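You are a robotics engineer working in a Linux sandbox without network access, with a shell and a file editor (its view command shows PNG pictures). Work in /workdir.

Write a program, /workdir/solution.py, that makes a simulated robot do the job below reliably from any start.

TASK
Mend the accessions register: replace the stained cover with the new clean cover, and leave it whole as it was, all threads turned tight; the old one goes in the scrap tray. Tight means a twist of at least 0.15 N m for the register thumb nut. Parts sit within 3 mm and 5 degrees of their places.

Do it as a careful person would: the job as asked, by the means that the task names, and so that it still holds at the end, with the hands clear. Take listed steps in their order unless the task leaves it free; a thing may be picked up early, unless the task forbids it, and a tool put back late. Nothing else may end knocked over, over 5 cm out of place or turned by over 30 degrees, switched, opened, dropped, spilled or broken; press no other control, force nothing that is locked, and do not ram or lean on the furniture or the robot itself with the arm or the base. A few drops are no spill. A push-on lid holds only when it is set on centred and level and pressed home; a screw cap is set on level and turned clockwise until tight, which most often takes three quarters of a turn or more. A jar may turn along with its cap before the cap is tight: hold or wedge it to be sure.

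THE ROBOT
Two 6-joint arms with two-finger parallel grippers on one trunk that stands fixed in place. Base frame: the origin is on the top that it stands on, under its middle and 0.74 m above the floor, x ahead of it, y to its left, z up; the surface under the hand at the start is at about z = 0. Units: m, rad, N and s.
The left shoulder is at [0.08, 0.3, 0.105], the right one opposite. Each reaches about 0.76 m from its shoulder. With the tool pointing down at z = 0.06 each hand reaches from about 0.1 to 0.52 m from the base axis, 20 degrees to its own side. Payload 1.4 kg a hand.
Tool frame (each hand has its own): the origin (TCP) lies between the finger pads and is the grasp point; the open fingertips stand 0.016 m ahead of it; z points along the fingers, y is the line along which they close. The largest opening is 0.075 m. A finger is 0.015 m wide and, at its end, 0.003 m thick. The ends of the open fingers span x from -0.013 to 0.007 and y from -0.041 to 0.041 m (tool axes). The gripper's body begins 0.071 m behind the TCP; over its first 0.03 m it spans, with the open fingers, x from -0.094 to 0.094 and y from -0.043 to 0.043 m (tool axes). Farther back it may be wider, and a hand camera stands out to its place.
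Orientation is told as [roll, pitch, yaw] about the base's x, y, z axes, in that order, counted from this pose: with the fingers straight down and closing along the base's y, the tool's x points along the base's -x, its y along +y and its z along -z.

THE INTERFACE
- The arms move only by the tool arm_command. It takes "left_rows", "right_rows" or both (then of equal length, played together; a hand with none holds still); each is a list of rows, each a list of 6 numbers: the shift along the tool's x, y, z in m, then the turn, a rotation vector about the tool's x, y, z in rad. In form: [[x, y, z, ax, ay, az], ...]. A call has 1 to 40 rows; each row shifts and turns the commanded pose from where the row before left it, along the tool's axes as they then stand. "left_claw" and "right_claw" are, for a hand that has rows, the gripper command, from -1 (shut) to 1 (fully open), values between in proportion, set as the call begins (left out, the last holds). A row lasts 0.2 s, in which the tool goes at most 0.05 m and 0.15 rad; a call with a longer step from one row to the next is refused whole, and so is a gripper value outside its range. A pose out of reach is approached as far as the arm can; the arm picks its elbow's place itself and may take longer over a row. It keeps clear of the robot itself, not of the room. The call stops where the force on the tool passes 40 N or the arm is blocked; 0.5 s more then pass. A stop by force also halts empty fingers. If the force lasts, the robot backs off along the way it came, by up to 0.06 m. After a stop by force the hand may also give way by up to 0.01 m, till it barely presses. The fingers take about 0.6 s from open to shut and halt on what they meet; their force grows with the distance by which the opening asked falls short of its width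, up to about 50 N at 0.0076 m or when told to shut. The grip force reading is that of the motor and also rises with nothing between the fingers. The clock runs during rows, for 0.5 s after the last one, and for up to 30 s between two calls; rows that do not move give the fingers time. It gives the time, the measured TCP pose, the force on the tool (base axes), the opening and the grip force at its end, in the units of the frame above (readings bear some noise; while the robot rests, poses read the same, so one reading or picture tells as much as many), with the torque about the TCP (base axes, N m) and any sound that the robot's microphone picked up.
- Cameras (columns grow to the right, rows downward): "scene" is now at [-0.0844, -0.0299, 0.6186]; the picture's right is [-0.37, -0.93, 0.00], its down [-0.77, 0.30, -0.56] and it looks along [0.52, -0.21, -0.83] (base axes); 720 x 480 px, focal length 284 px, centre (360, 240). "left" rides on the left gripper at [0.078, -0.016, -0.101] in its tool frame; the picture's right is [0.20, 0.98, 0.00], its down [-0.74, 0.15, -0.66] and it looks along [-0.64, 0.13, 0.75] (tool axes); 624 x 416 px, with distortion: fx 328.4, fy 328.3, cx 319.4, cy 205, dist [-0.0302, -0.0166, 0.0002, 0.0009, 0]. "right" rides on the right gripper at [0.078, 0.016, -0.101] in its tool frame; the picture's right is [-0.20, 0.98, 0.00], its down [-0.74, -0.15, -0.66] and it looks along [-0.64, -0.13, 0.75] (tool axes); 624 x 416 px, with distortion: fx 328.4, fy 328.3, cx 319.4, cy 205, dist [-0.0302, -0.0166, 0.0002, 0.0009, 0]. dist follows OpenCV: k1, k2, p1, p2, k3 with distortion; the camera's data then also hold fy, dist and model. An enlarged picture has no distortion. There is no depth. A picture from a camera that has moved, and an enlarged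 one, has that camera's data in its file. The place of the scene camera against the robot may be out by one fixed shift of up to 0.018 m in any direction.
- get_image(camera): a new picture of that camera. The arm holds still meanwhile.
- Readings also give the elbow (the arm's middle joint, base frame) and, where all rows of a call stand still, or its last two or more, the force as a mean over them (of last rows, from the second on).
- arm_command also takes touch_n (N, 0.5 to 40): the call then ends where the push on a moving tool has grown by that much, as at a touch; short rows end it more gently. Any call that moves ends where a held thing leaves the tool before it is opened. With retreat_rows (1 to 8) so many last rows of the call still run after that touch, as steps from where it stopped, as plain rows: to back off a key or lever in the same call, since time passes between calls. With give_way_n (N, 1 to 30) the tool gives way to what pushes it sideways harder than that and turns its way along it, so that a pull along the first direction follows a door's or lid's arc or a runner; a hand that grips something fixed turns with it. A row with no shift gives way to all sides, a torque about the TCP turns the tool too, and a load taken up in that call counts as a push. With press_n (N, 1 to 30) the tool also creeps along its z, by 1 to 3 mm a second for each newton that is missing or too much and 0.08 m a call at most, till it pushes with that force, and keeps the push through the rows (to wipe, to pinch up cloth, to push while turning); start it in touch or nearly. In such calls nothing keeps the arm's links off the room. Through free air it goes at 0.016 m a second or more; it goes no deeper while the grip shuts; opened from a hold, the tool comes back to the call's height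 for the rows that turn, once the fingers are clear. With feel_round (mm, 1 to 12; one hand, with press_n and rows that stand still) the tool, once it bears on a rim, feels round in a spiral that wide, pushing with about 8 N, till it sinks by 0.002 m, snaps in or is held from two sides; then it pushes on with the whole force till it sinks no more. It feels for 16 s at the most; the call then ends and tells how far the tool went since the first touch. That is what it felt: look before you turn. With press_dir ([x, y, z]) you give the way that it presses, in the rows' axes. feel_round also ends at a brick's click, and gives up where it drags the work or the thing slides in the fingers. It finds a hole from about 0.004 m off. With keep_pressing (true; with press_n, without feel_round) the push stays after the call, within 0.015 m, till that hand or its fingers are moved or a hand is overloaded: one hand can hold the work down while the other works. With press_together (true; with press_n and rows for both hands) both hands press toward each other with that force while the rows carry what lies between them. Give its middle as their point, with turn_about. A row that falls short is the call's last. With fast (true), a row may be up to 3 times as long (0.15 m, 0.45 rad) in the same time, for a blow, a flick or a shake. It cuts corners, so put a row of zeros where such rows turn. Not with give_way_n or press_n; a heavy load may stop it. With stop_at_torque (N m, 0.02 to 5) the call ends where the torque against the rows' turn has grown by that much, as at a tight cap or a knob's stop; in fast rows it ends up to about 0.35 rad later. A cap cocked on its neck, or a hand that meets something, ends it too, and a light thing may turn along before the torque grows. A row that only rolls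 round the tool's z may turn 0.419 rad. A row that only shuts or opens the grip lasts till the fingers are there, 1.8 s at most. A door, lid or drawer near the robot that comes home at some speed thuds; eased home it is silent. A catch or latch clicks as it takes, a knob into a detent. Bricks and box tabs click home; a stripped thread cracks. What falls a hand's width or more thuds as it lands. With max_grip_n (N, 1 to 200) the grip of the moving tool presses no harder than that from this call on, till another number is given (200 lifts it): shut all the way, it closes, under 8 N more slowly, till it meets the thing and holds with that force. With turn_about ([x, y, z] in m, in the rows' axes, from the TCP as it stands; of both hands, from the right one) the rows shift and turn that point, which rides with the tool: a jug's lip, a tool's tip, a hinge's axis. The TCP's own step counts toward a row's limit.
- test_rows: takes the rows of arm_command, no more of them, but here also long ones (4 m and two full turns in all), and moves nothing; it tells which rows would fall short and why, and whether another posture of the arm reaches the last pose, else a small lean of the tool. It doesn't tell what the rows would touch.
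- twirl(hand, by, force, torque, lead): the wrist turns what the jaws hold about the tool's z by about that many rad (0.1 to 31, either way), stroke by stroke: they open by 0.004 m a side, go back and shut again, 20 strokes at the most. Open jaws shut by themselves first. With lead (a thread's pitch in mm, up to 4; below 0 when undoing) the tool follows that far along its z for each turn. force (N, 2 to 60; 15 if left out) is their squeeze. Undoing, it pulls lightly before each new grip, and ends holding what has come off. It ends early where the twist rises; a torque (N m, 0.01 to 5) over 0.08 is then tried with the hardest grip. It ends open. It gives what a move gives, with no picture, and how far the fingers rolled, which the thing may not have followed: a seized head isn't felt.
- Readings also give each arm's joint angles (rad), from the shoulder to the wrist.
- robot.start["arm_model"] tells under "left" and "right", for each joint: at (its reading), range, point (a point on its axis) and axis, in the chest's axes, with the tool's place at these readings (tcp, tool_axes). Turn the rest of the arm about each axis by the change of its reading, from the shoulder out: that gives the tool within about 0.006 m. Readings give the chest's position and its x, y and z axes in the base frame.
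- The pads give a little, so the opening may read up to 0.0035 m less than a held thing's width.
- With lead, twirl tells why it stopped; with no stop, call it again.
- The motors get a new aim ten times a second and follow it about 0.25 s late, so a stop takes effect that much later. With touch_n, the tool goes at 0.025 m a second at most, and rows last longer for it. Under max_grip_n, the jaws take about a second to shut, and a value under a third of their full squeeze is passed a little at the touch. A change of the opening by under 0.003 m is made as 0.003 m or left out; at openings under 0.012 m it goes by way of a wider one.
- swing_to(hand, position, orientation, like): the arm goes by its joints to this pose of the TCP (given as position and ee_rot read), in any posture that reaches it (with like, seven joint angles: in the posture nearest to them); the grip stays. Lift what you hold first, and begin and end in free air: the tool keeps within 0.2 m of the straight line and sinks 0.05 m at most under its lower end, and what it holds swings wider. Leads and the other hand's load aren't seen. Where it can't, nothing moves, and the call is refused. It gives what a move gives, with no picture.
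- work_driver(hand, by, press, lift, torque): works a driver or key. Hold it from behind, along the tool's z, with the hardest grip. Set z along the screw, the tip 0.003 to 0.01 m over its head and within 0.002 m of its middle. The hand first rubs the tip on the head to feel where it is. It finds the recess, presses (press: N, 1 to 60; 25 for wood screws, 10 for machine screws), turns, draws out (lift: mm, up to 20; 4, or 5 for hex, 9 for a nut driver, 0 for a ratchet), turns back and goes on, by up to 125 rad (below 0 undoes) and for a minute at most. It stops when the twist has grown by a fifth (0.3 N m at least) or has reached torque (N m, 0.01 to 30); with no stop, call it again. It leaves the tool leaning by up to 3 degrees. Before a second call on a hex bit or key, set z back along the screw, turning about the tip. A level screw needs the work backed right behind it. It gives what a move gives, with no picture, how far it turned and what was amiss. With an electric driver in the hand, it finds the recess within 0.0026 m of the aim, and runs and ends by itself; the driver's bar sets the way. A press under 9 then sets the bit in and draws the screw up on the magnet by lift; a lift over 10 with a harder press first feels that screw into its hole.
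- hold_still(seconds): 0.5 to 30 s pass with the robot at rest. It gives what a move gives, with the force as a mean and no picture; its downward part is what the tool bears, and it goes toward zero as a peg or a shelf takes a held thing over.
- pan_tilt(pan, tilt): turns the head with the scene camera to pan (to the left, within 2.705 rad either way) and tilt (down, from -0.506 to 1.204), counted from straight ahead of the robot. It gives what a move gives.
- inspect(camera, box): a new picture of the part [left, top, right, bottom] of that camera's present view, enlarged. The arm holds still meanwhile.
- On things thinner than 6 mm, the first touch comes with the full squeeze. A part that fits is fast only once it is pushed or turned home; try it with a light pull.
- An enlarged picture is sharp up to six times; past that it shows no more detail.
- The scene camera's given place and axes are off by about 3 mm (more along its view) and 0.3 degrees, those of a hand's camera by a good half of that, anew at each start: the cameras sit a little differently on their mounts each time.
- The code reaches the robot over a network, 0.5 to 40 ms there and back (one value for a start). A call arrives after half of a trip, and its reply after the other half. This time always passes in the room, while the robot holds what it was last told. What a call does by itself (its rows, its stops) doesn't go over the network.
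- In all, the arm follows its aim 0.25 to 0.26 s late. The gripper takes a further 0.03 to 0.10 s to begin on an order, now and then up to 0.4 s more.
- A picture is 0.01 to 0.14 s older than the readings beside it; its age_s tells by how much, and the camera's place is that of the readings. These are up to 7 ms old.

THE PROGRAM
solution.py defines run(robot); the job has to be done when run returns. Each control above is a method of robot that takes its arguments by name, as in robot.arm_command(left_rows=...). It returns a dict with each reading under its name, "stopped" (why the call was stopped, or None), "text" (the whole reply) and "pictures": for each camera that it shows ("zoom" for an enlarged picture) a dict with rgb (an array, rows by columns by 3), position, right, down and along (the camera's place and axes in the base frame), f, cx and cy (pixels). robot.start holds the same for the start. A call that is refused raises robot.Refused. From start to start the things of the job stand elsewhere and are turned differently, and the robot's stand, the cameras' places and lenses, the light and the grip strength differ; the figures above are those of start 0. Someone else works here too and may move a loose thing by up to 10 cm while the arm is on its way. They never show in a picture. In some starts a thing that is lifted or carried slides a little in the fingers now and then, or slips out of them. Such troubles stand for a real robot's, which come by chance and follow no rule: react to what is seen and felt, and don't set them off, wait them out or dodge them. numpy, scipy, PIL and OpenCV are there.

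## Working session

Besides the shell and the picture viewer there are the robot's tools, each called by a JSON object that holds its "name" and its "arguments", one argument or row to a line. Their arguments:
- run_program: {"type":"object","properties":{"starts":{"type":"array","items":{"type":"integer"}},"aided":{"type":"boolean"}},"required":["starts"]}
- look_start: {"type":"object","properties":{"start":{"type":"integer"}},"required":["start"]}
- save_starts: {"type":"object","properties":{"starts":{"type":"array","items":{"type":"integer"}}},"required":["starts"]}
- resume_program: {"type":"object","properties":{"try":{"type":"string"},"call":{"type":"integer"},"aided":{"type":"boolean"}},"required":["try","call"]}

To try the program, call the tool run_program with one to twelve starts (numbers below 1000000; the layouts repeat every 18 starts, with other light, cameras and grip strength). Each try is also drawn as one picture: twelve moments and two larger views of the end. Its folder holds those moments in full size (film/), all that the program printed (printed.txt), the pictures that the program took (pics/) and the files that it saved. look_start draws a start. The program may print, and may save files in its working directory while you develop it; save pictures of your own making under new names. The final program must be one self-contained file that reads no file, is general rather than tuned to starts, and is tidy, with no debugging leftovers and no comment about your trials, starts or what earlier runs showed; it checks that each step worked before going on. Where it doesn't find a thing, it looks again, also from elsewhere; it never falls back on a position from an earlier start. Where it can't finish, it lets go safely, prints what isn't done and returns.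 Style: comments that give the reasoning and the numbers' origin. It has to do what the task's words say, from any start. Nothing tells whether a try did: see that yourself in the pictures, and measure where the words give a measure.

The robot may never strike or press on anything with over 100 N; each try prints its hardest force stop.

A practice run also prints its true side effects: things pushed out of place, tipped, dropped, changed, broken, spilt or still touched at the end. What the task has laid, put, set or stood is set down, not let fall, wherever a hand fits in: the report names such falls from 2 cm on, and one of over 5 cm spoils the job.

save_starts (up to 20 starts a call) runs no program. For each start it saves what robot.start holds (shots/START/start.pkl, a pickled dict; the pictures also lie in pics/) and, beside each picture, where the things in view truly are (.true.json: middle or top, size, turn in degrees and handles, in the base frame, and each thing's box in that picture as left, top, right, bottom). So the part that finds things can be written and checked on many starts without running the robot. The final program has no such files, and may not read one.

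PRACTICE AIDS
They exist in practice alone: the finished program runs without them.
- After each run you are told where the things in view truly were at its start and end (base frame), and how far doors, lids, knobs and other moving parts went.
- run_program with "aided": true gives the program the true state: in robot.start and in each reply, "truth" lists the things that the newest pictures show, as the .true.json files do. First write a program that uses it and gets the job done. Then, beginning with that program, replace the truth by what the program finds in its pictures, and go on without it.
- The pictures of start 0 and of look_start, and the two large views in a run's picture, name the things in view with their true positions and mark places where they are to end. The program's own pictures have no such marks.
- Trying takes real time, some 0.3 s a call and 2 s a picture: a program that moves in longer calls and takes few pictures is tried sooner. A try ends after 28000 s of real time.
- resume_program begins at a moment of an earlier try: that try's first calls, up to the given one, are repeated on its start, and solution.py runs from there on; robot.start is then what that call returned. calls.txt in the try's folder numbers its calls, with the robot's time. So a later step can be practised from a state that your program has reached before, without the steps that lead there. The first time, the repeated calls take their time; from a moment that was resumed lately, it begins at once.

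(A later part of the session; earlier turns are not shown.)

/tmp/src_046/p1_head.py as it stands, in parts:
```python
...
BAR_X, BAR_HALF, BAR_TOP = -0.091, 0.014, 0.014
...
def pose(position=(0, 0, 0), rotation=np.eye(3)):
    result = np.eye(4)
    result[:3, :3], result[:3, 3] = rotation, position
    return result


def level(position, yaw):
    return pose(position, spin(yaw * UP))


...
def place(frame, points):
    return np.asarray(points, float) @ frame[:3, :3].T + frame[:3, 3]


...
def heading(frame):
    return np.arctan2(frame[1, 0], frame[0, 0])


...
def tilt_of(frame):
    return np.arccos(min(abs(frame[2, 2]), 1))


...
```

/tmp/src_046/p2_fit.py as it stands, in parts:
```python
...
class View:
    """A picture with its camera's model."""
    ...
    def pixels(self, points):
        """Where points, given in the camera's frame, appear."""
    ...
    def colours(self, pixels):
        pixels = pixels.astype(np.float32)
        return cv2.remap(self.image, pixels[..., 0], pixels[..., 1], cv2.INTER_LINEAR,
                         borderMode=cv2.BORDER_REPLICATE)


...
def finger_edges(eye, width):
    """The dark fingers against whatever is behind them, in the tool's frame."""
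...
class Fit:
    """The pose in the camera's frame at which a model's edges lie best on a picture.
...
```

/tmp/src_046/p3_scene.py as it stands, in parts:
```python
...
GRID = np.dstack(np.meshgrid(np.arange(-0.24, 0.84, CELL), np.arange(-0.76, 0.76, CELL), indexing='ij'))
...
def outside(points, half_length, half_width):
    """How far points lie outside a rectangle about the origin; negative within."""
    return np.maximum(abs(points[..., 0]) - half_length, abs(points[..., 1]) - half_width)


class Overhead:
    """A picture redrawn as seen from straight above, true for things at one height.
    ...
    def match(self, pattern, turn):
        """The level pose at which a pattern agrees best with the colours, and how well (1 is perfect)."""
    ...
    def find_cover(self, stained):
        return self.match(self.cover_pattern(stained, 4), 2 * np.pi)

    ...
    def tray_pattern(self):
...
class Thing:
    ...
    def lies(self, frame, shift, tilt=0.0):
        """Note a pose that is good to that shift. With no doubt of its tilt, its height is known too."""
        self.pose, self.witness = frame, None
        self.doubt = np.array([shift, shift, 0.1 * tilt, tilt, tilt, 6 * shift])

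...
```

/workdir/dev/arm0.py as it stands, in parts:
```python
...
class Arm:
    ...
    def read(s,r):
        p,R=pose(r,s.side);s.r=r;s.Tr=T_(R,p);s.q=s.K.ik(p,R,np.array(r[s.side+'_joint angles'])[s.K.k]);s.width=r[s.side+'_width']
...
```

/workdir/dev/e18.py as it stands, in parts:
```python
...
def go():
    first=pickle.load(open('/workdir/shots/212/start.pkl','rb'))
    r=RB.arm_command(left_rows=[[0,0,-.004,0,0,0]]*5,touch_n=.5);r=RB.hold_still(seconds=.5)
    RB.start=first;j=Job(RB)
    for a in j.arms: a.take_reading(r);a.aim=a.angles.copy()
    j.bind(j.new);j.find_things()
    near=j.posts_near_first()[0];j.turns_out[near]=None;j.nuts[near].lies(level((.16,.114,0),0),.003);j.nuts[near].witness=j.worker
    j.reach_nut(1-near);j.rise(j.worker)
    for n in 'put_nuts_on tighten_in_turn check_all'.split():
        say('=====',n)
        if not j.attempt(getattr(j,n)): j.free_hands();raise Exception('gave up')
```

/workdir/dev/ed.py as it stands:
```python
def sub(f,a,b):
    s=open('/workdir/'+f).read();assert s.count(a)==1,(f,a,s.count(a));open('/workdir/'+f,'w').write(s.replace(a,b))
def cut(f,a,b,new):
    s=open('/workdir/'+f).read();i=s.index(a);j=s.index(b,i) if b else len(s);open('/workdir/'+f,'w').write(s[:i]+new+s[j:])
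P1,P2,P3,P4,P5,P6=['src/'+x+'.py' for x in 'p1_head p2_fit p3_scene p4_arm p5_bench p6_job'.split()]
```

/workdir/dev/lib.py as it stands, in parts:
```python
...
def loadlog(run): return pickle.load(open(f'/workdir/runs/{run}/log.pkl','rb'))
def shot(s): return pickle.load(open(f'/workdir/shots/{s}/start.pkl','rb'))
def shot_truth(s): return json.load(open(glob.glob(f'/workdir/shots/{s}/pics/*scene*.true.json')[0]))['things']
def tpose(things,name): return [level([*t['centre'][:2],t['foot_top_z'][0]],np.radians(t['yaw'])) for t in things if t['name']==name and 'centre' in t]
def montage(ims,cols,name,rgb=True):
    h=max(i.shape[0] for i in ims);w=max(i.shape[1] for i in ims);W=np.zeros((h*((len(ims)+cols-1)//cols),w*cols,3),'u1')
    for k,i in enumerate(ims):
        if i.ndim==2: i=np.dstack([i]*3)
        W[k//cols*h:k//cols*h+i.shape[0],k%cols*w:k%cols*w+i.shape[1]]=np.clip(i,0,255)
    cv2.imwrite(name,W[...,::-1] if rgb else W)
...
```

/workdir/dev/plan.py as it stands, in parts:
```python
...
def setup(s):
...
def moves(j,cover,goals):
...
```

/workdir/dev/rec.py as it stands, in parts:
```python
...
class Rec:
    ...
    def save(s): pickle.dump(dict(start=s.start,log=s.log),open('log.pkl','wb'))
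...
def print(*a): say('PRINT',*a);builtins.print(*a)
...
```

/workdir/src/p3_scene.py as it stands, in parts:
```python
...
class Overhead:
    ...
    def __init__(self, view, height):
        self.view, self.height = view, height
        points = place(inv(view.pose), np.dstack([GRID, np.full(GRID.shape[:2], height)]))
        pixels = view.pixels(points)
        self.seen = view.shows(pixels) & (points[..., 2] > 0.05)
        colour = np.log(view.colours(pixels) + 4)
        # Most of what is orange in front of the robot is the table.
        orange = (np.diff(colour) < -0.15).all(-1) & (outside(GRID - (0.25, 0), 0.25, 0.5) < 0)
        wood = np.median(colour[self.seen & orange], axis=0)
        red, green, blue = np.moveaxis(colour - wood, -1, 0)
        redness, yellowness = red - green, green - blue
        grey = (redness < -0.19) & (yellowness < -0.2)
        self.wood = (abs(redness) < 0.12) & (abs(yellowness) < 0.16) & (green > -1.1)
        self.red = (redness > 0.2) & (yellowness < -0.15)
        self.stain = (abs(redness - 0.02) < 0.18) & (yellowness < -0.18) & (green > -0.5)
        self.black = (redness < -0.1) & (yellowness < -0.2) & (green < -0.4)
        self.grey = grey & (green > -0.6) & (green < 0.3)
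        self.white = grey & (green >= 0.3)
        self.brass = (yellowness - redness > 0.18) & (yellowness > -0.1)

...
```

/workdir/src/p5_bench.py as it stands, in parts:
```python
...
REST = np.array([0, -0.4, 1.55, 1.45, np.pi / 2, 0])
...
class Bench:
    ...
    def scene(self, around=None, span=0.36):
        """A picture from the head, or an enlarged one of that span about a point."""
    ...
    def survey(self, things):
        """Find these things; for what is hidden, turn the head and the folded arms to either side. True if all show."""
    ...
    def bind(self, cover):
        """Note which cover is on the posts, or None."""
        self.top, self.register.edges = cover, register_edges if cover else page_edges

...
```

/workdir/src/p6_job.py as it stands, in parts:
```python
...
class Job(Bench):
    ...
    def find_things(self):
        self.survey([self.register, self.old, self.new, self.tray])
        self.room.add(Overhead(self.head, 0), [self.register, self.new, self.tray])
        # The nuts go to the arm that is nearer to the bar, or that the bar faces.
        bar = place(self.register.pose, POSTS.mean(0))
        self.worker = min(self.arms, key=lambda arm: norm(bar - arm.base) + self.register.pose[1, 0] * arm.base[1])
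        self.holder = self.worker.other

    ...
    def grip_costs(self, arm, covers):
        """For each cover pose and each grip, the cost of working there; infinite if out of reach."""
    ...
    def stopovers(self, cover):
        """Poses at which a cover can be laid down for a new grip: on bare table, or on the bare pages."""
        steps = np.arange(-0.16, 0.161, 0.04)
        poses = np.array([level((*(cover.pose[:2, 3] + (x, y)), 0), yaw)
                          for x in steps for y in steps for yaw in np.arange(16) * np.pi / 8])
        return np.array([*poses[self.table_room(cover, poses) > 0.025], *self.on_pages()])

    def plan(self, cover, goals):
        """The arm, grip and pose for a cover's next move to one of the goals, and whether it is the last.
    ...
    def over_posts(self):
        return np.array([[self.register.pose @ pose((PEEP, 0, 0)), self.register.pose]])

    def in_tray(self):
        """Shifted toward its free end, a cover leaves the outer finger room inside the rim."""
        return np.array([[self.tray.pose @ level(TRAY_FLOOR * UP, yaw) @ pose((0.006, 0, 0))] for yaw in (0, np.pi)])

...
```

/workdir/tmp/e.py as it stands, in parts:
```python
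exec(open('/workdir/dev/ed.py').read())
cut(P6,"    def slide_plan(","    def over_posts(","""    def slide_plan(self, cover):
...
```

View /workdir/runs/055_start224/film.png

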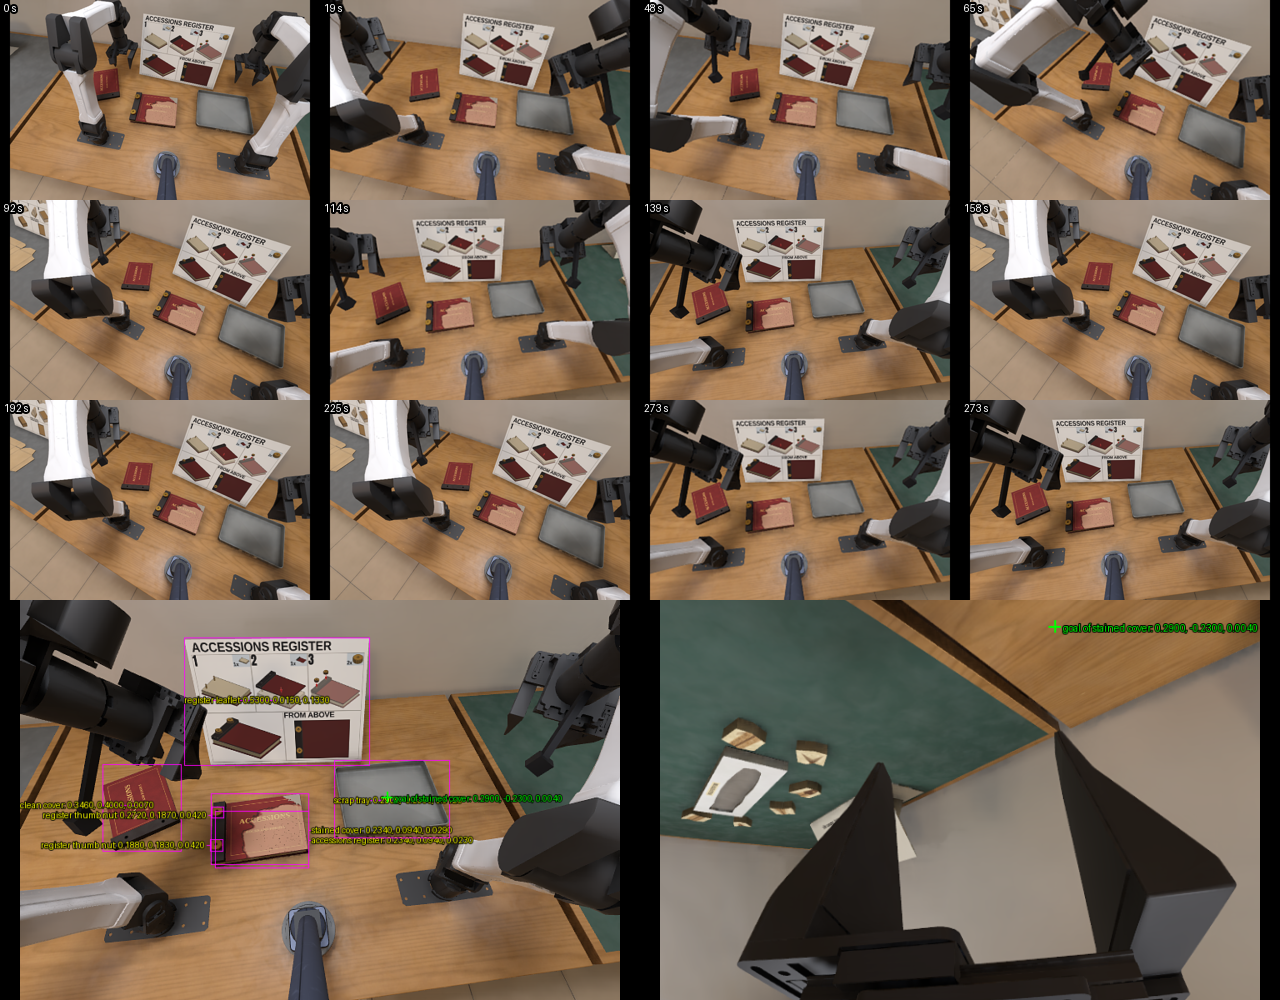

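```bash
cd /workdir && cat > dev/cls.py <<'EOF'
exec(open('/workdir/dev/lib.py').read())
def V(f):
    d=json.load(open(f[:-4]+'.json'));d['rgb']=cv2.imread(f)[...,::-1];return View(d)
def classes(o):
    im=np.zeros(GRID.shape[:2]+(3,),'u1')+np.uint8(60)
    for n,c in dict(wood=(150,110,50),red=(255,0,0),stain=(255,150,200),grey=(130,130,200),black=(0,0,0),white=(255,255,255),brass=(255,255,0)).items(): im[getattr(o,n)]=c
    im[~o.seen]=(0,60,0);return im[::-1,::-1]
def rect(o):
    return o.view.colours(o.view.pixels(place(inv(o.view.pose),np.dstack([GRID,np.full(GRID.shape[:2],o.height)]))))[::-1,::-1]
if __name__=='__main__':
    ims=[]
    for f in sys.argv[1:]:
        v=V(f);o=Overhead(v,.026);print(f,'reg',o.find_cover(True)[1],'new',Overhead(v,.005).find_cover(False)[1],'tray',o.match(o.tray_pattern(),np.pi)[1])
        ims+=[cv2.resize(x[50:220,40:320].astype('u1'),None,fx=2.2,fy=2.2,interpolation=cv2.INTER_NEAREST) for x in (rect(o),classes(o))]
    montage(ims,2,'/workdir/tmp/cls.png')
EOF
python dev/cls.py runs/055_start224/pics/006_scene.png runs/055_start223/pics/006_scene.png
```

```text
runs/055_start224/pics/006_scene.png reg 0.19340357 new 0.6452985 tray 0.45179525
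runs/055_start223/pics/006_scene.png reg 0.7966839 new 0.8346726 tray 0.9149661
```

View /workdir/tmp/cls.png

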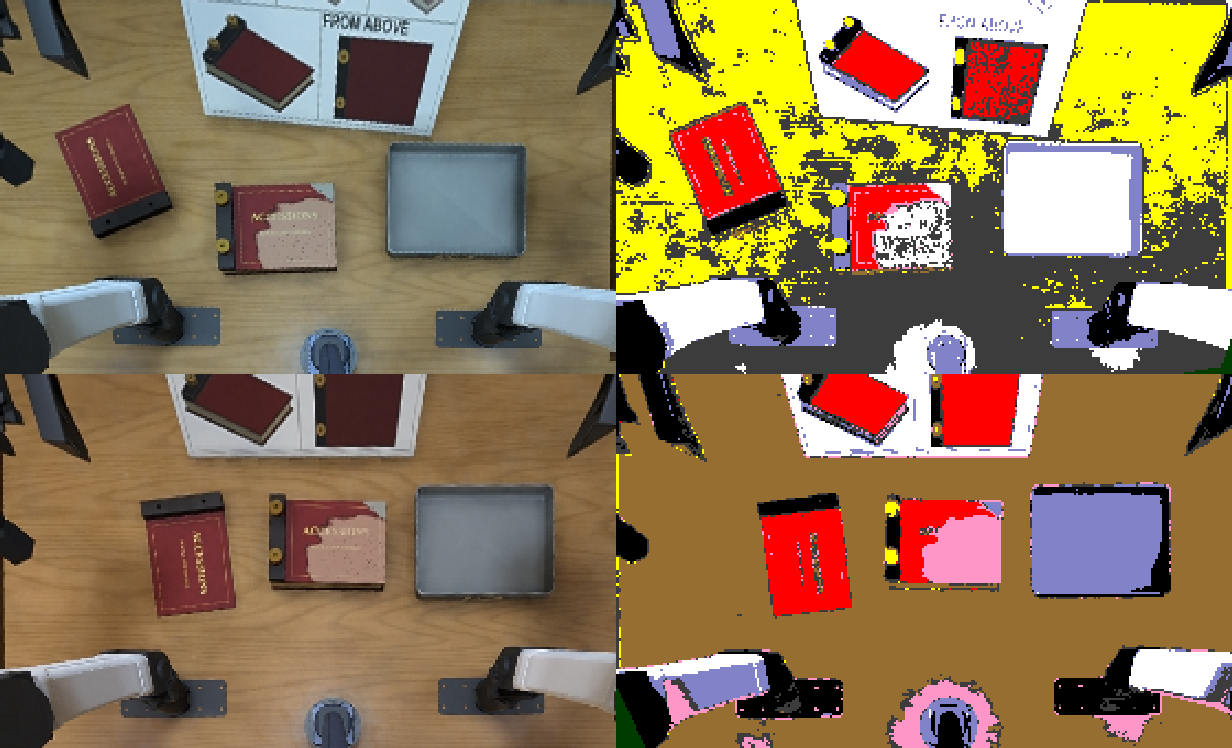

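{"name": "save_starts", "arguments": {
  "starts": [224,225,220,1000,1001,1002,1003,1004,1005,1006,1007,1008,1009,1010,1011,1012,1013,1014,1015,1016]
}}

```text
shots/224: start.pkl, pics/000_scene.true.json, pics/000_right.true.json, pics/000_left.true.json
shots/225: start.pkl, pics/000_scene.true.json, pics/000_right.true.json, pics/000_left.true.json
shots/220: start.pkl, pics/000_scene.true.json, pics/000_right.true.json, pics/000_left.true.json
shots/1000: start.pkl, pics/000_scene.true.json, pics/000_right.true.json, pics/000_left.true.json
shots/1001: start.pkl, pics/000_scene.true.json, pics/000_right.true.json, pics/000_left.true.json
shots/1002: start.pkl, pics/000_scene.true.json, pics/000_right.true.json, pics/000_left.true.json
shots/1003: start.pkl, pics/000_scene.true.json, pics/000_right.true.json, pics/000_left.true.json
shots/1004: start.pkl, pics/000_scene.true.json, pics/000_right.true.json, pics/000_left.true.json
shots/1005: start.pkl, pics/000_scene.true.json, pics/000_right.true.json, pics/000_left.true.json
shots/1006: start.pkl, pics/000_scene.true.json, pics/000_right.true.json, pics/000_left.true.json
shots/1007: start.pkl, pics/000_scene.true.json, pics/000_right.true.json, pics/000_left.true.json
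shots/1008: start.pkl, pics/000_scene.true.json, pics/000_right.true.json, pics/000_left.true.json
shots/1009: start.pkl, pics/000_scene.true.json, pics/000_right.true.json, pics/000_left.true.json
shots/1010: start.pkl, pics/000_scene.true.json, pics/000_right.true.json, pics/000_left.true.json
shots/1011: start.pkl, pics/000_scene.true.json, pics/000_right.true.json, pics/000_left.true.json
shots/1012: start.pkl, pics/000_scene.true.json, pics/000_right.true.json, pics/000_left.true.json
shots/1013: start.pkl, pics/000_scene.true.json, pics/000_right.true.json, pics/000_left.true.json
shots/1014: start.pkl, pics/000_scene.true.json, pics/000_right.true.json, pics/000_left.true.json
shots/1015: start.pkl, pics/000_scene.true.json, pics/000_right.true.json, pics/000_left.true.json
shots/1016: start.pkl, pics/000_scene.true.json, pics/000_right.true.json, pics/000_left.true.json
```

{"name": "save_starts", "arguments": {
  "starts": [1017,1018,1019,1020,1021,1022,1023,1024,1025,1026,1027,1028,1029,1030,1031,1032,1033,1034,1035,1036]
}}

```text
shots/1017: start.pkl, pics/000_scene.true.json, pics/000_right.true.json, pics/000_left.true.json
shots/1018: start.pkl, pics/000_scene.true.json, pics/000_right.true.json, pics/000_left.true.json
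shots/1019: start.pkl, pics/000_scene.true.json, pics/000_right.true.json, pics/000_left.true.json
shots/1020: start.pkl, pics/000_scene.true.json, pics/000_right.true.json, pics/000_left.true.json
shots/1021: start.pkl, pics/000_scene.true.json, pics/000_right.true.json, pics/000_left.true.json
shots/1022: start.pkl, pics/000_scene.true.json, pics/000_right.true.json, pics/000_left.true.json
shots/1023: start.pkl, pics/000_scene.true.json, pics/000_right.true.json, pics/000_left.true.json
shots/1024: start.pkl, pics/000_scene.true.json, pics/000_right.true.json, pics/000_left.true.json
shots/1025: start.pkl, pics/000_scene.true.json, pics/000_right.true.json, pics/000_left.true.json
shots/1026: start.pkl, pics/000_scene.true.json, pics/000_right.true.json, pics/000_left.true.json
shots/1027: start.pkl, pics/000_scene.true.json, pics/000_right.true.json, pics/000_left.true.json
shots/1028: start.pkl, pics/000_scene.true.json, pics/000_right.true.json, pics/000_left.true.json
shots/1029: start.pkl, pics/000_scene.true.json, pics/000_right.true.json, pics/000_left.true.json
shots/1030: start.pkl, pics/000_scene.true.json, pics/000_right.true.json, pics/000_left.true.json
shots/1031: start.pkl, pics/000_scene.true.json, pics/000_right.true.json, pics/000_left.true.json
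shots/1032: start.pkl, pics/000_scene.true.json, pics/000_right.true.json, pics/000_left.true.json
shots/1033: start.pkl, pics/000_scene.true.json, pics/000_right.true.json, pics/000_left.true.json
shots/1034: start.pkl, pics/000_scene.true.json, pics/000_right.true.json, pics/000_left.true.json
shots/1035: start.pkl, pics/000_scene.true.json, pics/000_right.true.json, pics/000_left.true.json
shots/1036: start.pkl, pics/000_scene.true.json, pics/000_right.true.json, pics/000_left.true.json
```

{"name": "save_starts", "arguments": {
  "starts": [1037,1038,1039,1040,1041,1042,1043,1044,1045,1046,1047,1048,1049,1050,1051,1052,1053,1054,1055,1056]
}}

```text
shots/1037: start.pkl, pics/000_scene.true.json, pics/000_right.true.json, pics/000_left.true.json
shots/1038: start.pkl, pics/000_scene.true.json, pics/000_right.true.json, pics/000_left.true.json
shots/1039: start.pkl, pics/000_scene.true.json, pics/000_right.true.json, pics/000_left.true.json
shots/1040: start.pkl, pics/000_scene.true.json, pics/000_right.true.json, pics/000_left.true.json
shots/1041: start.pkl, pics/000_scene.true.json, pics/000_right.true.json, pics/000_left.true.json
shots/1042: start.pkl, pics/000_scene.true.json, pics/000_right.true.json, pics/000_left.true.json
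shots/1043: start.pkl, pics/000_scene.true.json, pics/000_right.true.json, pics/000_left.true.json
shots/1044: start.pkl, pics/000_scene.true.json, pics/000_right.true.json, pics/000_left.true.json
shots/1045: start.pkl, pics/000_scene.true.json, pics/000_right.true.json, pics/000_left.true.json
shots/1046: start.pkl, pics/000_scene.true.json, pics/000_right.true.json, pics/000_left.true.json
shots/1047: start.pkl, pics/000_scene.true.json, pics/000_right.true.json, pics/000_left.true.json
shots/1048: start.pkl, pics/000_scene.true.json, pics/000_right.true.json, pics/000_left.true.json
shots/1049: start.pkl, pics/000_scene.true.json, pics/000_right.true.json, pics/000_left.true.json
shots/1050: start.pkl, pics/000_scene.true.json, pics/000_right.true.json, pics/000_left.true.json
shots/1051: start.pkl, pics/000_scene.true.json, pics/000_right.true.json, pics/000_left.true.json
shots/1052: start.pkl, pics/000_scene.true.json, pics/000_right.true.json, pics/000_left.true.json
shots/1053: start.pkl, pics/000_scene.true.json, pics/000_right.true.json, pics/000_left.true.json
shots/1054: start.pkl, pics/000_scene.true.json, pics/000_right.true.json, pics/000_left.true.json
shots/1055: start.pkl, pics/000_scene.true.json, pics/000_right.true.json, pics/000_left.true.json
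shots/1056: start.pkl, pics/000_scene.true.json, pics/000_right.true.json, pics/000_left.true.json
```

{"name": "save_starts", "arguments": {
  "starts": [1057,1058,1059,1060,1061,1062,1063,1064,1065,1066,1067,1068,1069,1070,1071,1072,1073,1074,1075,1076]
}}

```text
shots/1057: start.pkl, pics/000_scene.true.json, pics/000_right.true.json, pics/000_left.true.json
shots/1058: start.pkl, pics/000_scene.true.json, pics/000_right.true.json, pics/000_left.true.json
shots/1059: start.pkl, pics/000_scene.true.json, pics/000_right.true.json, pics/000_left.true.json
shots/1060: start.pkl, pics/000_scene.true.json, pics/000_right.true.json, pics/000_left.true.json
shots/1061: start.pkl, pics/000_scene.true.json, pics/000_right.true.json, pics/000_left.true.json
shots/1062: start.pkl, pics/000_scene.true.json, pics/000_right.true.json, pics/000_left.true.json
shots/1063: start.pkl, pics/000_scene.true.json, pics/000_right.true.json, pics/000_left.true.json
shots/1064: start.pkl, pics/000_scene.true.json, pics/000_right.true.json, pics/000_left.true.json
shots/1065: start.pkl, pics/000_scene.true.json, pics/000_right.true.json, pics/000_left.true.json
shots/1066: start.pkl, pics/000_scene.true.json, pics/000_right.true.json, pics/000_left.true.json
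shots/1067: start.pkl, pics/000_scene.true.json, pics/000_right.true.json, pics/000_left.true.json
shots/1068: start.pkl, pics/000_scene.true.json, pics/000_right.true.json, pics/000_left.true.json
shots/1069: start.pkl, pics/000_scene.true.json, pics/000_right.true.json, pics/000_left.true.json
shots/1070: start.pkl, pics/000_scene.true.json, pics/000_right.true.json, pics/000_left.true.json
shots/1071: start.pkl, pics/000_scene.true.json, pics/000_right.true.json, pics/000_left.true.json
shots/1072: start.pkl, pics/000_scene.true.json, pics/000_right.true.json, pics/000_left.true.json
shots/1073: start.pkl, pics/000_scene.true.json, pics/000_right.true.json, pics/000_left.true.json
shots/1074: start.pkl, pics/000_scene.true.json, pics/000_right.true.json, pics/000_left.true.json
shots/1075: start.pkl, pics/000_scene.true.json, pics/000_right.true.json, pics/000_left.true.json
shots/1076: start.pkl, pics/000_scene.true.json, pics/000_right.true.json, pics/000_left.true.json
```

{"name": "save_starts", "arguments": {
  "starts": [1077,1078,1079,1080,1081,1082,1083,1084,1085,1086,1087,1088,1089,1090,1091,1092,1093,1094,1095,1096]
}}

```text
shots/1077: start.pkl, pics/000_scene.true.json, pics/000_right.true.json, pics/000_left.true.json
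shots/1078: start.pkl, pics/000_scene.true.json, pics/000_right.true.json, pics/000_left.true.json
shots/1079: start.pkl, pics/000_scene.true.json, pics/000_right.true.json, pics/000_left.true.json
shots/1080: start.pkl, pics/000_scene.true.json, pics/000_right.true.json, pics/000_left.true.json
shots/1081: start.pkl, pics/000_scene.true.json, pics/000_right.true.json, pics/000_left.true.json
shots/1082: start.pkl, pics/000_scene.true.json, pics/000_right.true.json, pics/000_left.true.json
shots/1083: start.pkl, pics/000_scene.true.json, pics/000_right.true.json, pics/000_left.true.json
shots/1084: start.pkl, pics/000_scene.true.json, pics/000_right.true.json, pics/000_left.true.json
start 1085: the simulator could not run this start; take another
shots/1086: start.pkl, pics/000_scene.true.json, pics/000_right.true.json, pics/000_left.true.json
shots/1087: start.pkl, pics/000_scene.true.json, pics/000_right.true.json, pics/000_left.true.json
shots/1088: start.pkl, pics/000_scene.true.json, pics/000_right.true.json, pics/000_left.true.json
shots/1089: start.pkl, pics/000_scene.true.json, pics/000_right.true.json, pics/000_left.true.json
shots/1090: start.pkl, pics/000_scene.true.json, pics/000_right.true.json, pics/000_left.true.json
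shots/1091: start.pkl, pics/000_scene.true.json, pics/000_right.true.json, pics/000_left.true.json
shots/1092: start.pkl, pics/000_scene.true.json, pics/000_right.true.json, pics/000_left.true.json
shots/1093: start.pkl, pics/000_scene.true.json, pics/000_right.true.json, pics/000_left.true.json
shots/1094: start.pkl, pics/000_scene.true.json, pics/000_right.true.json, pics/000_left.true.json
shots/1095: start.pkl, pics/000_scene.true.json, pics/000_right.true.json, pics/000_left.true.json
shots/1096: start.pkl, pics/000_scene.true.json, pics/000_right.true.json, pics/000_left.true.json
```

```bash
cd /workdir && cat dev/plan.py; nproc; df -h /workdir | tail -1
```

```text
exec(open('/workdir/dev/lib.py').read())
def setup(s):
    global Overhead
    rb=R();rb.start=shot(s);j=Job(rb);tr=shot_truth(s)
    j.register.lies(tpose(tr,'stained cover')[0],.001);j.old.lies(j.register.pose,.001);j.new.lies(tpose(tr,'clean cover')[0],.001);j.tray.lies(tpose(tr,'scrap tray')[0],.001)
    lf=[t for t in tr if t['name']=='register leaflet'][0];L=level(lf['centre'],np.radians(lf['yaw']))
    ov=R();ov.seen=np.ones(GRID.shape[:2],bool);ov.wood=ov.seen;loc=(GRID-L[:2,3])@L[:2,:2];ov.white=(loc[...,1]>-.096)&(abs(loc[...,0])<.21+.3*(loc[...,1]+.096))
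    for a in j.arms: a.angles=REST.copy()
    j.survey=lambda t:None;j.scene=lambda:None;_O=Overhead;Overhead=lambda *a:ov;j.find_things();j.hold_posture=j.holder.solve([raised(j.register.pose@j.hold_pose(),.012)])[0][0]
    for p in j.posts_near_first():
        a=j.worker;a.angles=j.arc(p,[.5],.02)[0];a.load=j.nuts[p];j.turns_out[p]=None;j.nuts[p].lies(j.parking_place(),.001);a.load=None
    a.angles=REST.copy();Overhead=_O
    return j
def moves(j,cover,goals):
    out=''
    for k in range(2):
        m=j.slide_plan(cover)
        if m: cover.pose=pose(m[2])@cover.pose;out+=f" slide {m[2][:2].round(2)} at {m[1][:2,3]}"
    for k in range(3):
        try: m=j.plan(cover,goals)
        except Trouble as e: return out+f' FAIL {e}'
        arm,grip,goal,last=m;arm.angles=arm.solve([level((*cover.pose[:2,3],j.carrying_height(cover,cover.pose[None])[0]),heading(cover.pose))@grip])[0][0]
        arm.mount=np.eye(4);arm.held=inv(grip);arm.load=cover;arm.follow=lambda p:setattr(arm,'p',p) or True;j.check_load=lambda a:None
        try: j.carry(arm,goal);c=j.clearance(arm,arm.p,arm.tool_at(arm.p)@inv(grip));c=f'{c.min()*1e3:.0f}'+' o%.0f'%(arm.own_room(arm.p).min()*1e3)
        except Trouble as e: c='FAIL '+str(e)
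        r=lambda P:norm(((P@grip)[:3,3]-arm.base)[:2])
        out+=f' [{arm.side[0]} t{tilt_of(grip):.2f} y{grip[1,3]*1e3:.0f} r{r(cover.pose):.2f}>{r(goal):.2f} c{c}'+('' if last else f' via {goal[:3,3].round(2)} {np.degrees(heading(goal)):.0f}')+']';cover.pose=goal;arm.angles=REST.copy();arm.load=None
        if last: return out
    return out+' FAIL many'
if __name__=='__main__':
  for s in range(18):
    j=setup(s);print(s,moves(j,j.old,j.in_tray()),'|',moves(j,j.new,j.over_posts()),flush=True)
2
/dev/vda        252G   13G   69G  16% /
```

```bash
cd /workdir && python - <<'EOF'
exec(open('/workdir/dev/ed.py').read())
sub(P3,'''        # Most of what is orange in front of the robot is the table.
        orange = (np.diff(colour) < -0.15).all(-1) & (outside(GRID - (0.25, 0), 0.25, 0.5) < 0)
        wood = np.median(colour[self.seen & orange], axis=0)
''','''        # Whatever the tint, the yellower half of what is in front of the robot is the table.
        ahead = colour[self.seen & (outside(GRID - (0.25, 0), 0.25, 0.5) < 0)]
        wood = np.median(ahead[np.argsort(ahead[:, 2] - ahead[:, 1])[:len(ahead) // 2]], axis=0)
        wood = np.median(ahead[(abs(np.diff(ahead - wood)) < 0.2).all(1)], axis=0)
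''')
EOF
cat > dev/colours.py <<'EOF'
exec(open('/workdir/dev/cls.py').read().split("if __name__")[0])
from multiprocessing import Pool
def one(s):
    rb=R();rb.start=shot(s);rb.get_image=lambda camera:rb.start;j=Job(rb);v=j.scene();tr=shot_truth(s)
    o=Overhead(v,.026);g,sr=o.find_cover(True);T=tpose(tr,'stained cover')[0];d=g[:2,3]-T[:2,3]
    col=np.log(rect(o)[::-1,::-1]+4);front=outside(GRID-(.25,0),.25,.5)<0
    old=np.median(col[o.seen&front&(np.diff(col)<-.15).all(-1)],0);w=np.median(col[o.seen&o.wood&front],0)
    t,st=o.match(o.tray_pattern(),np.pi)
    fm=[Fit(a.lens,lambda eye:finger_edges(eye,a.width),inv(a.lens.pose)@a.read_pose,np.diag(np.repeat([.002,.003],3)**2),tries=8).matched for a in j.arms]
    def reg(P,c,h):
        m=o.seen&(outside((GRID-P[:2,3])@P[:2,:2]-c,*h)<0);x=np.median(col[m],0)-w;return [x[0]-x[1],x[1]-x[2],x[1]]
    return [s,sr,norm(d)*1e3,st,w[0]-w[1],w[1]-w[2],w[1],*(-np.diff(w-old)),(o.wood&o.seen&front).sum()/(o.seen&front).sum(),*fm,*reg(g,(BAR_X,0),(.008,.025)),*reg(g,(-.066,0),(.005,.06)),*reg(g,(.04,-.02),(.04,.03)),*reg(t,(0,0),(.1,.08))]
if __name__=='__main__':
    S=sorted(int(s) for s in os.listdir('/workdir/shots') if os.path.exists(f'/workdir/shots/{s}/start.pkl'))
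    with Pool(2) as p: X=np.array(p.map(one,S))
    np.save('/workdir/tmp/colours.npy',X)
    for k,n in enumerate('s reg dist tray w_red w_yel w_g d_red d_yel woodshare fmL fmR bar_r bar_y bar_g red_r red_y red_g st_r st_y st_g tr_r tr_y tr_g'.split()):
        if k: c=X[:,k];i=np.argsort(np.nan_to_num(c,nan=np.nanmedian(c)));print(f'{n:9}',np.nanpercentile(c,[0,5,50,95,100]).round(2),X[i[[0,1,-2,-1]],0].astype(int))
EOF
time python dev/colours.py 2>&1 | grep -v -i warn | tail -25
```

```text
reg       [0.71 0.73 0.77 0.8  0.85] [  17 1079 1016  224]
dist      [ 1.    4.47 10.2  15.65 18.87] [  45 1030 1057   17]
tray      [0.45 0.51 0.8  0.94 0.97] [  18    0   17 1079]
w_red     [0.09 0.24 0.3  0.35 0.38] [ 224   20 1057 1011]
w_yel     [0.3  0.37 0.43 0.49 0.55] [ 20 224  26  77]
w_g       [4.6  4.7  4.84 5.04 5.15] [1075 1061 1082   18]
d_red     [-0.08 -0.    0.    0.    0.01] [ 224   20 1061 1003]
d_yel     [-0.09  0.    0.    0.02  0.04] [ 224   20 1003 1007]
woodshare [0.56 0.57 0.64 0.67 0.7 ] [1075   13 1032 1014]
fmL       [109.   114.05 133.   139.   140.  ] [1022   32 1023   33]
fmR       [135. 136. 139. 140. 140.] [  13 1057 1095 1096]
bar_r     [-0.26 -0.23 -0.19 -0.17 -0.16] [  35 1057 1024 1025]
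bar_y     [-0.46 -0.44 -0.41 -0.37 -0.36] [1057 1061 1063 1082]
bar_g     [-0.93 -0.89 -0.74 -0.57 -0.48] [1086   24 1057 1007]
red_r     [0.4  0.44 0.51 0.57 0.58] [1007 1093 1019 1045]
red_y     [-0.44 -0.42 -0.37 -0.32 -0.28] [1004 1034 1005 1087]
red_g     [-1.   -0.98 -0.89 -0.8  -0.73] [1048 1045 1007 1051]
st_r      [-0.05 -0.03 -0.01 -0.   -0.  ] [1007 1025 1010 1028]
st_y      [-0.27 -0.26 -0.24 -0.23 -0.22] [  13 1044 1096 1079]
st_g      [0.06 0.08 0.12 0.27 0.29] [1011 1027 1007 1021]
tr_r      [-0.32 -0.31 -0.29 -0.27 -0.26] [1057 1075    0   18]
tr_y      [-0.44 -0.43 -0.41 -0.39 -0.38] [  13 1021    5   18]
tr_g      [-0.25 -0.21  0.03  0.25  0.28] [   5 1008 1021 1075]
real	1m45.988s
user	3m23.956s
sys	0m0.929s
```

```bash
cd /workdir && cat > dev/tails.py <<'EOF'
exec(open('/workdir/dev/lib.py').read())
S=sorted(int(s) for s in os.listdir('/workdir/shots') if os.path.exists(f'/workdir/shots/{s}/start.pkl'))
X={c:[] for c in('scene','left','right')}
for s in S:
    P=shot(s)['pictures']
    for c in X:
        im=P[c]['rgb'].astype('f4');col=np.log(cv2.blur(im,(3,3))+4).reshape(-1,3);k=np.argsort(col[:,2]-col[:,1])[:len(col)//10];w=np.median(col[k],0)
        m=(abs(np.diff(col-w))<.15).all(1)&(abs(col[:,1]-w[1])<.5);w=np.median(col[m],0)
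        ch=(im[...,0]-im[...,1]);n=(ch-cv2.blur(ch,(5,5))).reshape(-1)[m];g=im.mean(2)
        e=lambda sg:norm(np.gradient(cv2.GaussianBlur(g,(0,0),sg)),axis=0)
        e1,e2=e(.5),e(2);top=e2>np.percentile(e2,99.5)
        X[c].append([s,w[0]-w[1],w[1]-w[2],w[1],1.48*np.median(abs(n)),np.percentile(e1[top]/e2[top],80),(im.max(2)>253).mean()])
for c in X:
    A=np.array(X[c])
    for k,n in enumerate('s red yel g grain sharp clipped'.split()):
        if k: i=np.argsort(A[:,k]);print(f'{c:6}{n:8}',A[i[:3],k].round(2),np.percentile(A[:,k],[10,50,90]).round(2),A[i[-3:],k].round(2),A[i[[0,1,-2,-1]],0].astype(int))
EOF
python dev/tails.py; ls tmp/fits_*
```

```text
scene red      [0.09 0.16 0.2 ] [0.26 0.29 0.34] [0.37 0.37 0.38] [ 224   20   26 1011]
scene yel      [0.3  0.3  0.32] [0.37 0.42 0.48] [0.52 0.53 0.54] [ 20 224   1  77]
scene g        [4.68 4.68 4.69] [4.77 4.86 4.99] [5.08 5.11 5.14] [1061 1074   21   18]
scene grain    [0.65 0.65 0.71] [0.71 0.95 1.53] [1.66 1.72 1.72] [   6   30 1043 1007]
scene sharp    [2.5  2.53 2.53] [2.57 2.89 3.23] [3.38 3.4  3.52] [1083 1077 1061 1039]
scene clipped  [0. 0. 0.] [0.   0.   0.01] [0.06 0.08 0.13] [  19 1014 1079 1007]
left  red      [0.2  0.21 0.24] [0.28 0.32 0.36] [0.39 0.42 0.44] [1077 1093 1018 1059]
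left  yel      [0.37 0.38 0.38] [0.42 0.47 0.53] [0.57 0.58 0.6 ] [   9 1077 1018   26]
left  g        [4.56 4.59 4.59] [4.7  4.82 4.94] [5.06 5.06 5.08] [1047 1013 1079 1094]
left  grain    [0.59 0.59 0.59] [0.65 0.89 1.48] [1.6 1.6 1.6] [   1   14 1068 1071]
left  sharp    [1.81 1.82 1.85] [1.97 2.31 2.62] [2.78 2.83 2.93] [1028 1064 1008   17]
left  clipped  [0. 0. 0.] [0. 0. 0.] [0.02 0.03 0.03] [   0    1 1046 1079]
right red      [0.18 0.22 0.24] [0.27 0.32 0.36] [0.38 0.39 0.41] [   7 1024 1025 1021]
right yel      [0.37 0.38 0.39] [0.42 0.48 0.53] [0.58 0.59 0.59] [1073 1075 1025 1007]
right g        [4.5  4.51 4.51] [4.57 4.73 4.88] [4.94 4.94 5.06] [1043   29 1048 1046]
right grain    [0.59 0.59 0.59] [0.6  0.89 1.36] [1.54 1.6  1.6 ] [1043    0 1045 1014]
right sharp    [1.79 1.81 1.84] [1.94 2.31 2.61] [2.77 2.79 2.89] [1046 1061   27   18]
right clipped  [0. 0. 0.] [0. 0. 0.] [0.01 0.02 0.03] [   0    1 1059    5]ls: cannot access 'tmp/fits_*': No such file or directory
```

```bash
cd /workdir && cat > tmp/p225.py <<'EOF'
exec(open('/workdir/dev/plan.py').read().split("if __name__")[0])
j=setup(225);print('planned nuts',[n.pose[:2,3] for n in j.nuts],j.worker.side)
P=j.new.pose.copy();j.bind(None);print(moves(j,j.old,j.in_tray()));print(moves(j,j.new,j.over_posts()))
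j.new.pose=P.copy()
for n,p in zip(j.nuts,[(.343,.267),(.391,.323)]): n.pose=level((*p,0),0)
print('here',[j.grip_costs(a,P[None]).min() for a in j.arms],'stops',len(j.stopovers(j.new)));print(moves(j,j.new,j.over_posts()))
for dx in(-.012,0,.012):
  for dy in(-.012,0,.012):
    j.new.pose=P.copy()
    for a in j.arms: a.error[a.SHIFT]=dx,dy,0
    print(dx,dy,moves(j,j.new,j.over_posts()))
EOF
python tmp/p225.py; ls runs/055_start225/pics | grep scene.png | tr '\n' ' '
```

```text
planned nuts [array([0.336, 0.268]), array([0.384, 0.324])] left
 [l t0.45 y-9 r0.29>0.52 c39 o85]
 [l t0.30 y-3 r0.16>0.17 c26 o21 via [0.29 0.42 0.  ] 45] [l t0.00 y-2 r0.17>0.32 c37 o32]
here [np.float64(0.48286603254089383), np.float64(inf)] stops 310
 [l t0.30 y-3 r0.16>0.17 c26 o21 via [0.29 0.42 0.  ] 45] [l t0.00 y-2 r0.17>0.32 c37 o32]
-0.012 -0.012  [l t0.15 y-0 r0.17>0.19 c29 o24 via [0.29 0.42 0.  ] 45] [l t0.00 y-2 r0.19>0.32 c32 o60]
-0.012 0  [l t0.15 y-0 r0.17>0.18 c28 o23 via [0.29 0.42 0.  ] 45] [l t0.00 y-2 r0.18>0.33 c48 o43]
-0.012 0.012  [l t0.15 y-0 r0.17>0.18 c28 o23 via [0.29 0.42 0.  ] 45] [l t0.00 y-2 r0.18>0.33 c32 o55]
0 -0.012  [l t0.30 y-3 r0.16>0.17 c27 o22 via [0.29 0.38 0.  ] 45] [l t0.00 y-2 r0.16>0.31 c44 o44]
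0 0  [l t0.30 y-3 r0.16>0.17 c26 o21 via [0.29 0.42 0.  ] 45] [l t0.00 y-2 r0.17>0.32 c37 o32]
0 0.012  [l t0.30 y-3 r0.16>0.17 c27 o22 via [0.29 0.42 0.  ] 45] [l t0.00 y-2 r0.17>0.32 c32 o43]
0.012 -0.012  slide [0.06 0.  ] at [0. 0.] [l t0.00 y2 r0.20>0.18 c43 o38 via [0.31 0.42 0.  ] 45] [l t0.00 y-2 r0.18>0.30 c44 o40]
0.012 0  slide [0.06 0.  ] at [0. 0.] [l t0.00 y2 r0.20>0.18 c41 o36 via [0.31 0.42 0.  ] 45] [l t0.00 y-2 r0.18>0.31 c43 o38]
0.012 0.012  slide [0.06 0.  ] at [0. 0.] [l t0.00 y2 r0.20>0.17 c40 o35 via [0.31 0.42 0.  ] 45] [l t0.00 y-2 r0.18>0.31 c40 o37]
000_scene.png 006_scene.png 094_scene.png 164_scene.png 180_scene.png 197_scene.png 206_scene.png 213_scene.png 218_scene.png 223_scene.png 228_scene.png 233_scene.png 238_scene.png 243_scene.png 
```

```bash
cd /workdir && sed -n 135,185p runs/055_start225/calls.txt | awk '{printf "%s:%s ", $1, substr($4,1,5)}'; ls runs/055_start225/pics | grep png | tail -42 | tr '\n' ' '; cat > tmp/p225b.py <<'EOF'
exec(open('/workdir/dev/cls.py').read().split("if __name__")[0])
D='/workdir/runs/055_start225/pics/'
def pic(f):
    d=json.load(open(f[:-4]+'.json'));d['rgb']=cv2.imread(f)[...,::-1];return d
class Rb:
    Refused=KeyError;start=shot(225)
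    def at(s,n): s.q=[f for f in sorted(glob.glob(D+'*.png')) if f>=D+'%03d'%n]
    def get_image(s,camera): return {'pictures':{'scene':pic(s.q.pop(0))}}
    def inspect(s,camera,box): return {'pictures':{'zoom':pic(s.q.pop(0))}}
    def pan_tilt(s,**k): pass
rb=Rb();j=Job(rb)
for a in j.arms: a.angles=REST.copy()
rb.at(6);j.find_things();print('new',j.new.pose[:3,3],np.degrees(heading(j.new.pose)),'reg',j.register.pose[:3,3],j.eye_error)
j.bind(None);j.turns_out=[None,None]
for n,p in zip(j.nuts,[(.343,.267),(.391,.323)]): n.lies(level((*p,0),0),.001)
for n in (206,213,218):
    rb.at(n);j.survey([j.register,j.old,j.new,j.tray]);print('new',j.new.pose[:3,3],np.degrees(heading(j.new.pose)),np.degrees(tilt_of(j.new.pose)),'reg',j.register.pose[:3,3],np.degrees(heading(j.register.pose)))
    print([j.grip_costs(a,j.new.pose[None]).min() for a in j.arms],len(j.stopovers(j.new)))
pickle.dump((j.new.pose,j.register.pose),open('/workdir/tmp/x.pkl','wb'))
EOF
python tmp/p225b.py
```

```text
135:arm_c 136:arm_c 137:inspe 138:arm_c 139:arm_c 140:arm_c 141:inspe 142:arm_c 143:arm_c 144:arm_c 145:arm_c 146:pan_t 147:get_i 148:inspe 149:inspe 150:arm_c 151:arm_c 152:get_i 153:arm_c 154:get_i 155:arm_c 156:arm_c 157:arm_c 158:get_i 159:arm_c 160:get_i 161:arm_c 162:get_i 163:get_i 164:arm_c 165:arm_c 166:get_i 167:arm_c 168:arm_c 169:arm_c 170:arm_c 171:pan_t 172:get_i 173:inspe 174:inspe 175:inspe 176:arm_c 177:arm_c 178:pan_t 179:get_i 180:inspe 181:inspe 182:inspe 183:pan_t 184:get_i 185:inspe 180_scene.png 181_zoom.png 182_zoom.png 185_left.png 187_left.png 191_left.png 194_left.png 196_left.png 197_scene.png 200_left.png 206_scene.png 207_zoom.png 208_zoom.png 209_zoom.png 213_scene.png 214_zoom.png 215_zoom.png 216_zoom.png 218_scene.png 219_zoom.png 220_zoom.png 221_zoom.png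 223_scene.png 224_zoom.png 225_zoom.png 226_zoom.png 228_scene.png 229_zoom.png 230_zoom.png 231_zoom.png 233_scene.png 234_zoom.png 235_zoom.png 236_zoom.png 238_scene.png 239_zoom.png 240_zoom.png 241_zoom.png 243_scene.png 244_zoom.png 245_zoom.png 246_zoom.png new [0.252 0.385 0.   ] 70.98327061959968 reg [0.348 0.118 0.022] 0.003531115444367995
new [0.252 0.385 0.   ] 70.98240210184726 0.0 reg [0.349 0.116 0.022] -92.99617730582534
[np.float64(0.3611730581530614), np.float64(inf)] 2
new [0.252 0.385 0.   ] 70.98266501571418 8.537736462515939e-07 reg [0.349 0.116 0.022] -92.99478451762637
[np.float64(0.3611419252127828), np.float64(inf)] 2
new [0.252 0.385 0.   ] 70.98151794169932 0.0 reg [0.349 0.116 0.022] -92.99520453306465
[np.float64(0.3609035595255423), np.float64(inf)] 2
```

```bash
cd /workdir && cat >> tmp/p225b.py <<'EOF'
rb.at(6);v=j.scene();o=Overhead(v,0)
m=np.dstack([j.room.tall*255,j.room.table*180,0*j.room.tall]).astype('u1')[::-1,::-1]
montage([cv2.resize(x.astype('u1'),None,fx=1.6,fy=1.6,interpolation=cv2.INTER_NEAREST) for x in (rect(o),classes(o),m)]+[cv2.resize(v.image.astype('u1'),(608,405))],2,'/workdir/tmp/cls.png')
EOF
python tmp/p225b.py >/dev/null
```

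```text
(no output)
```

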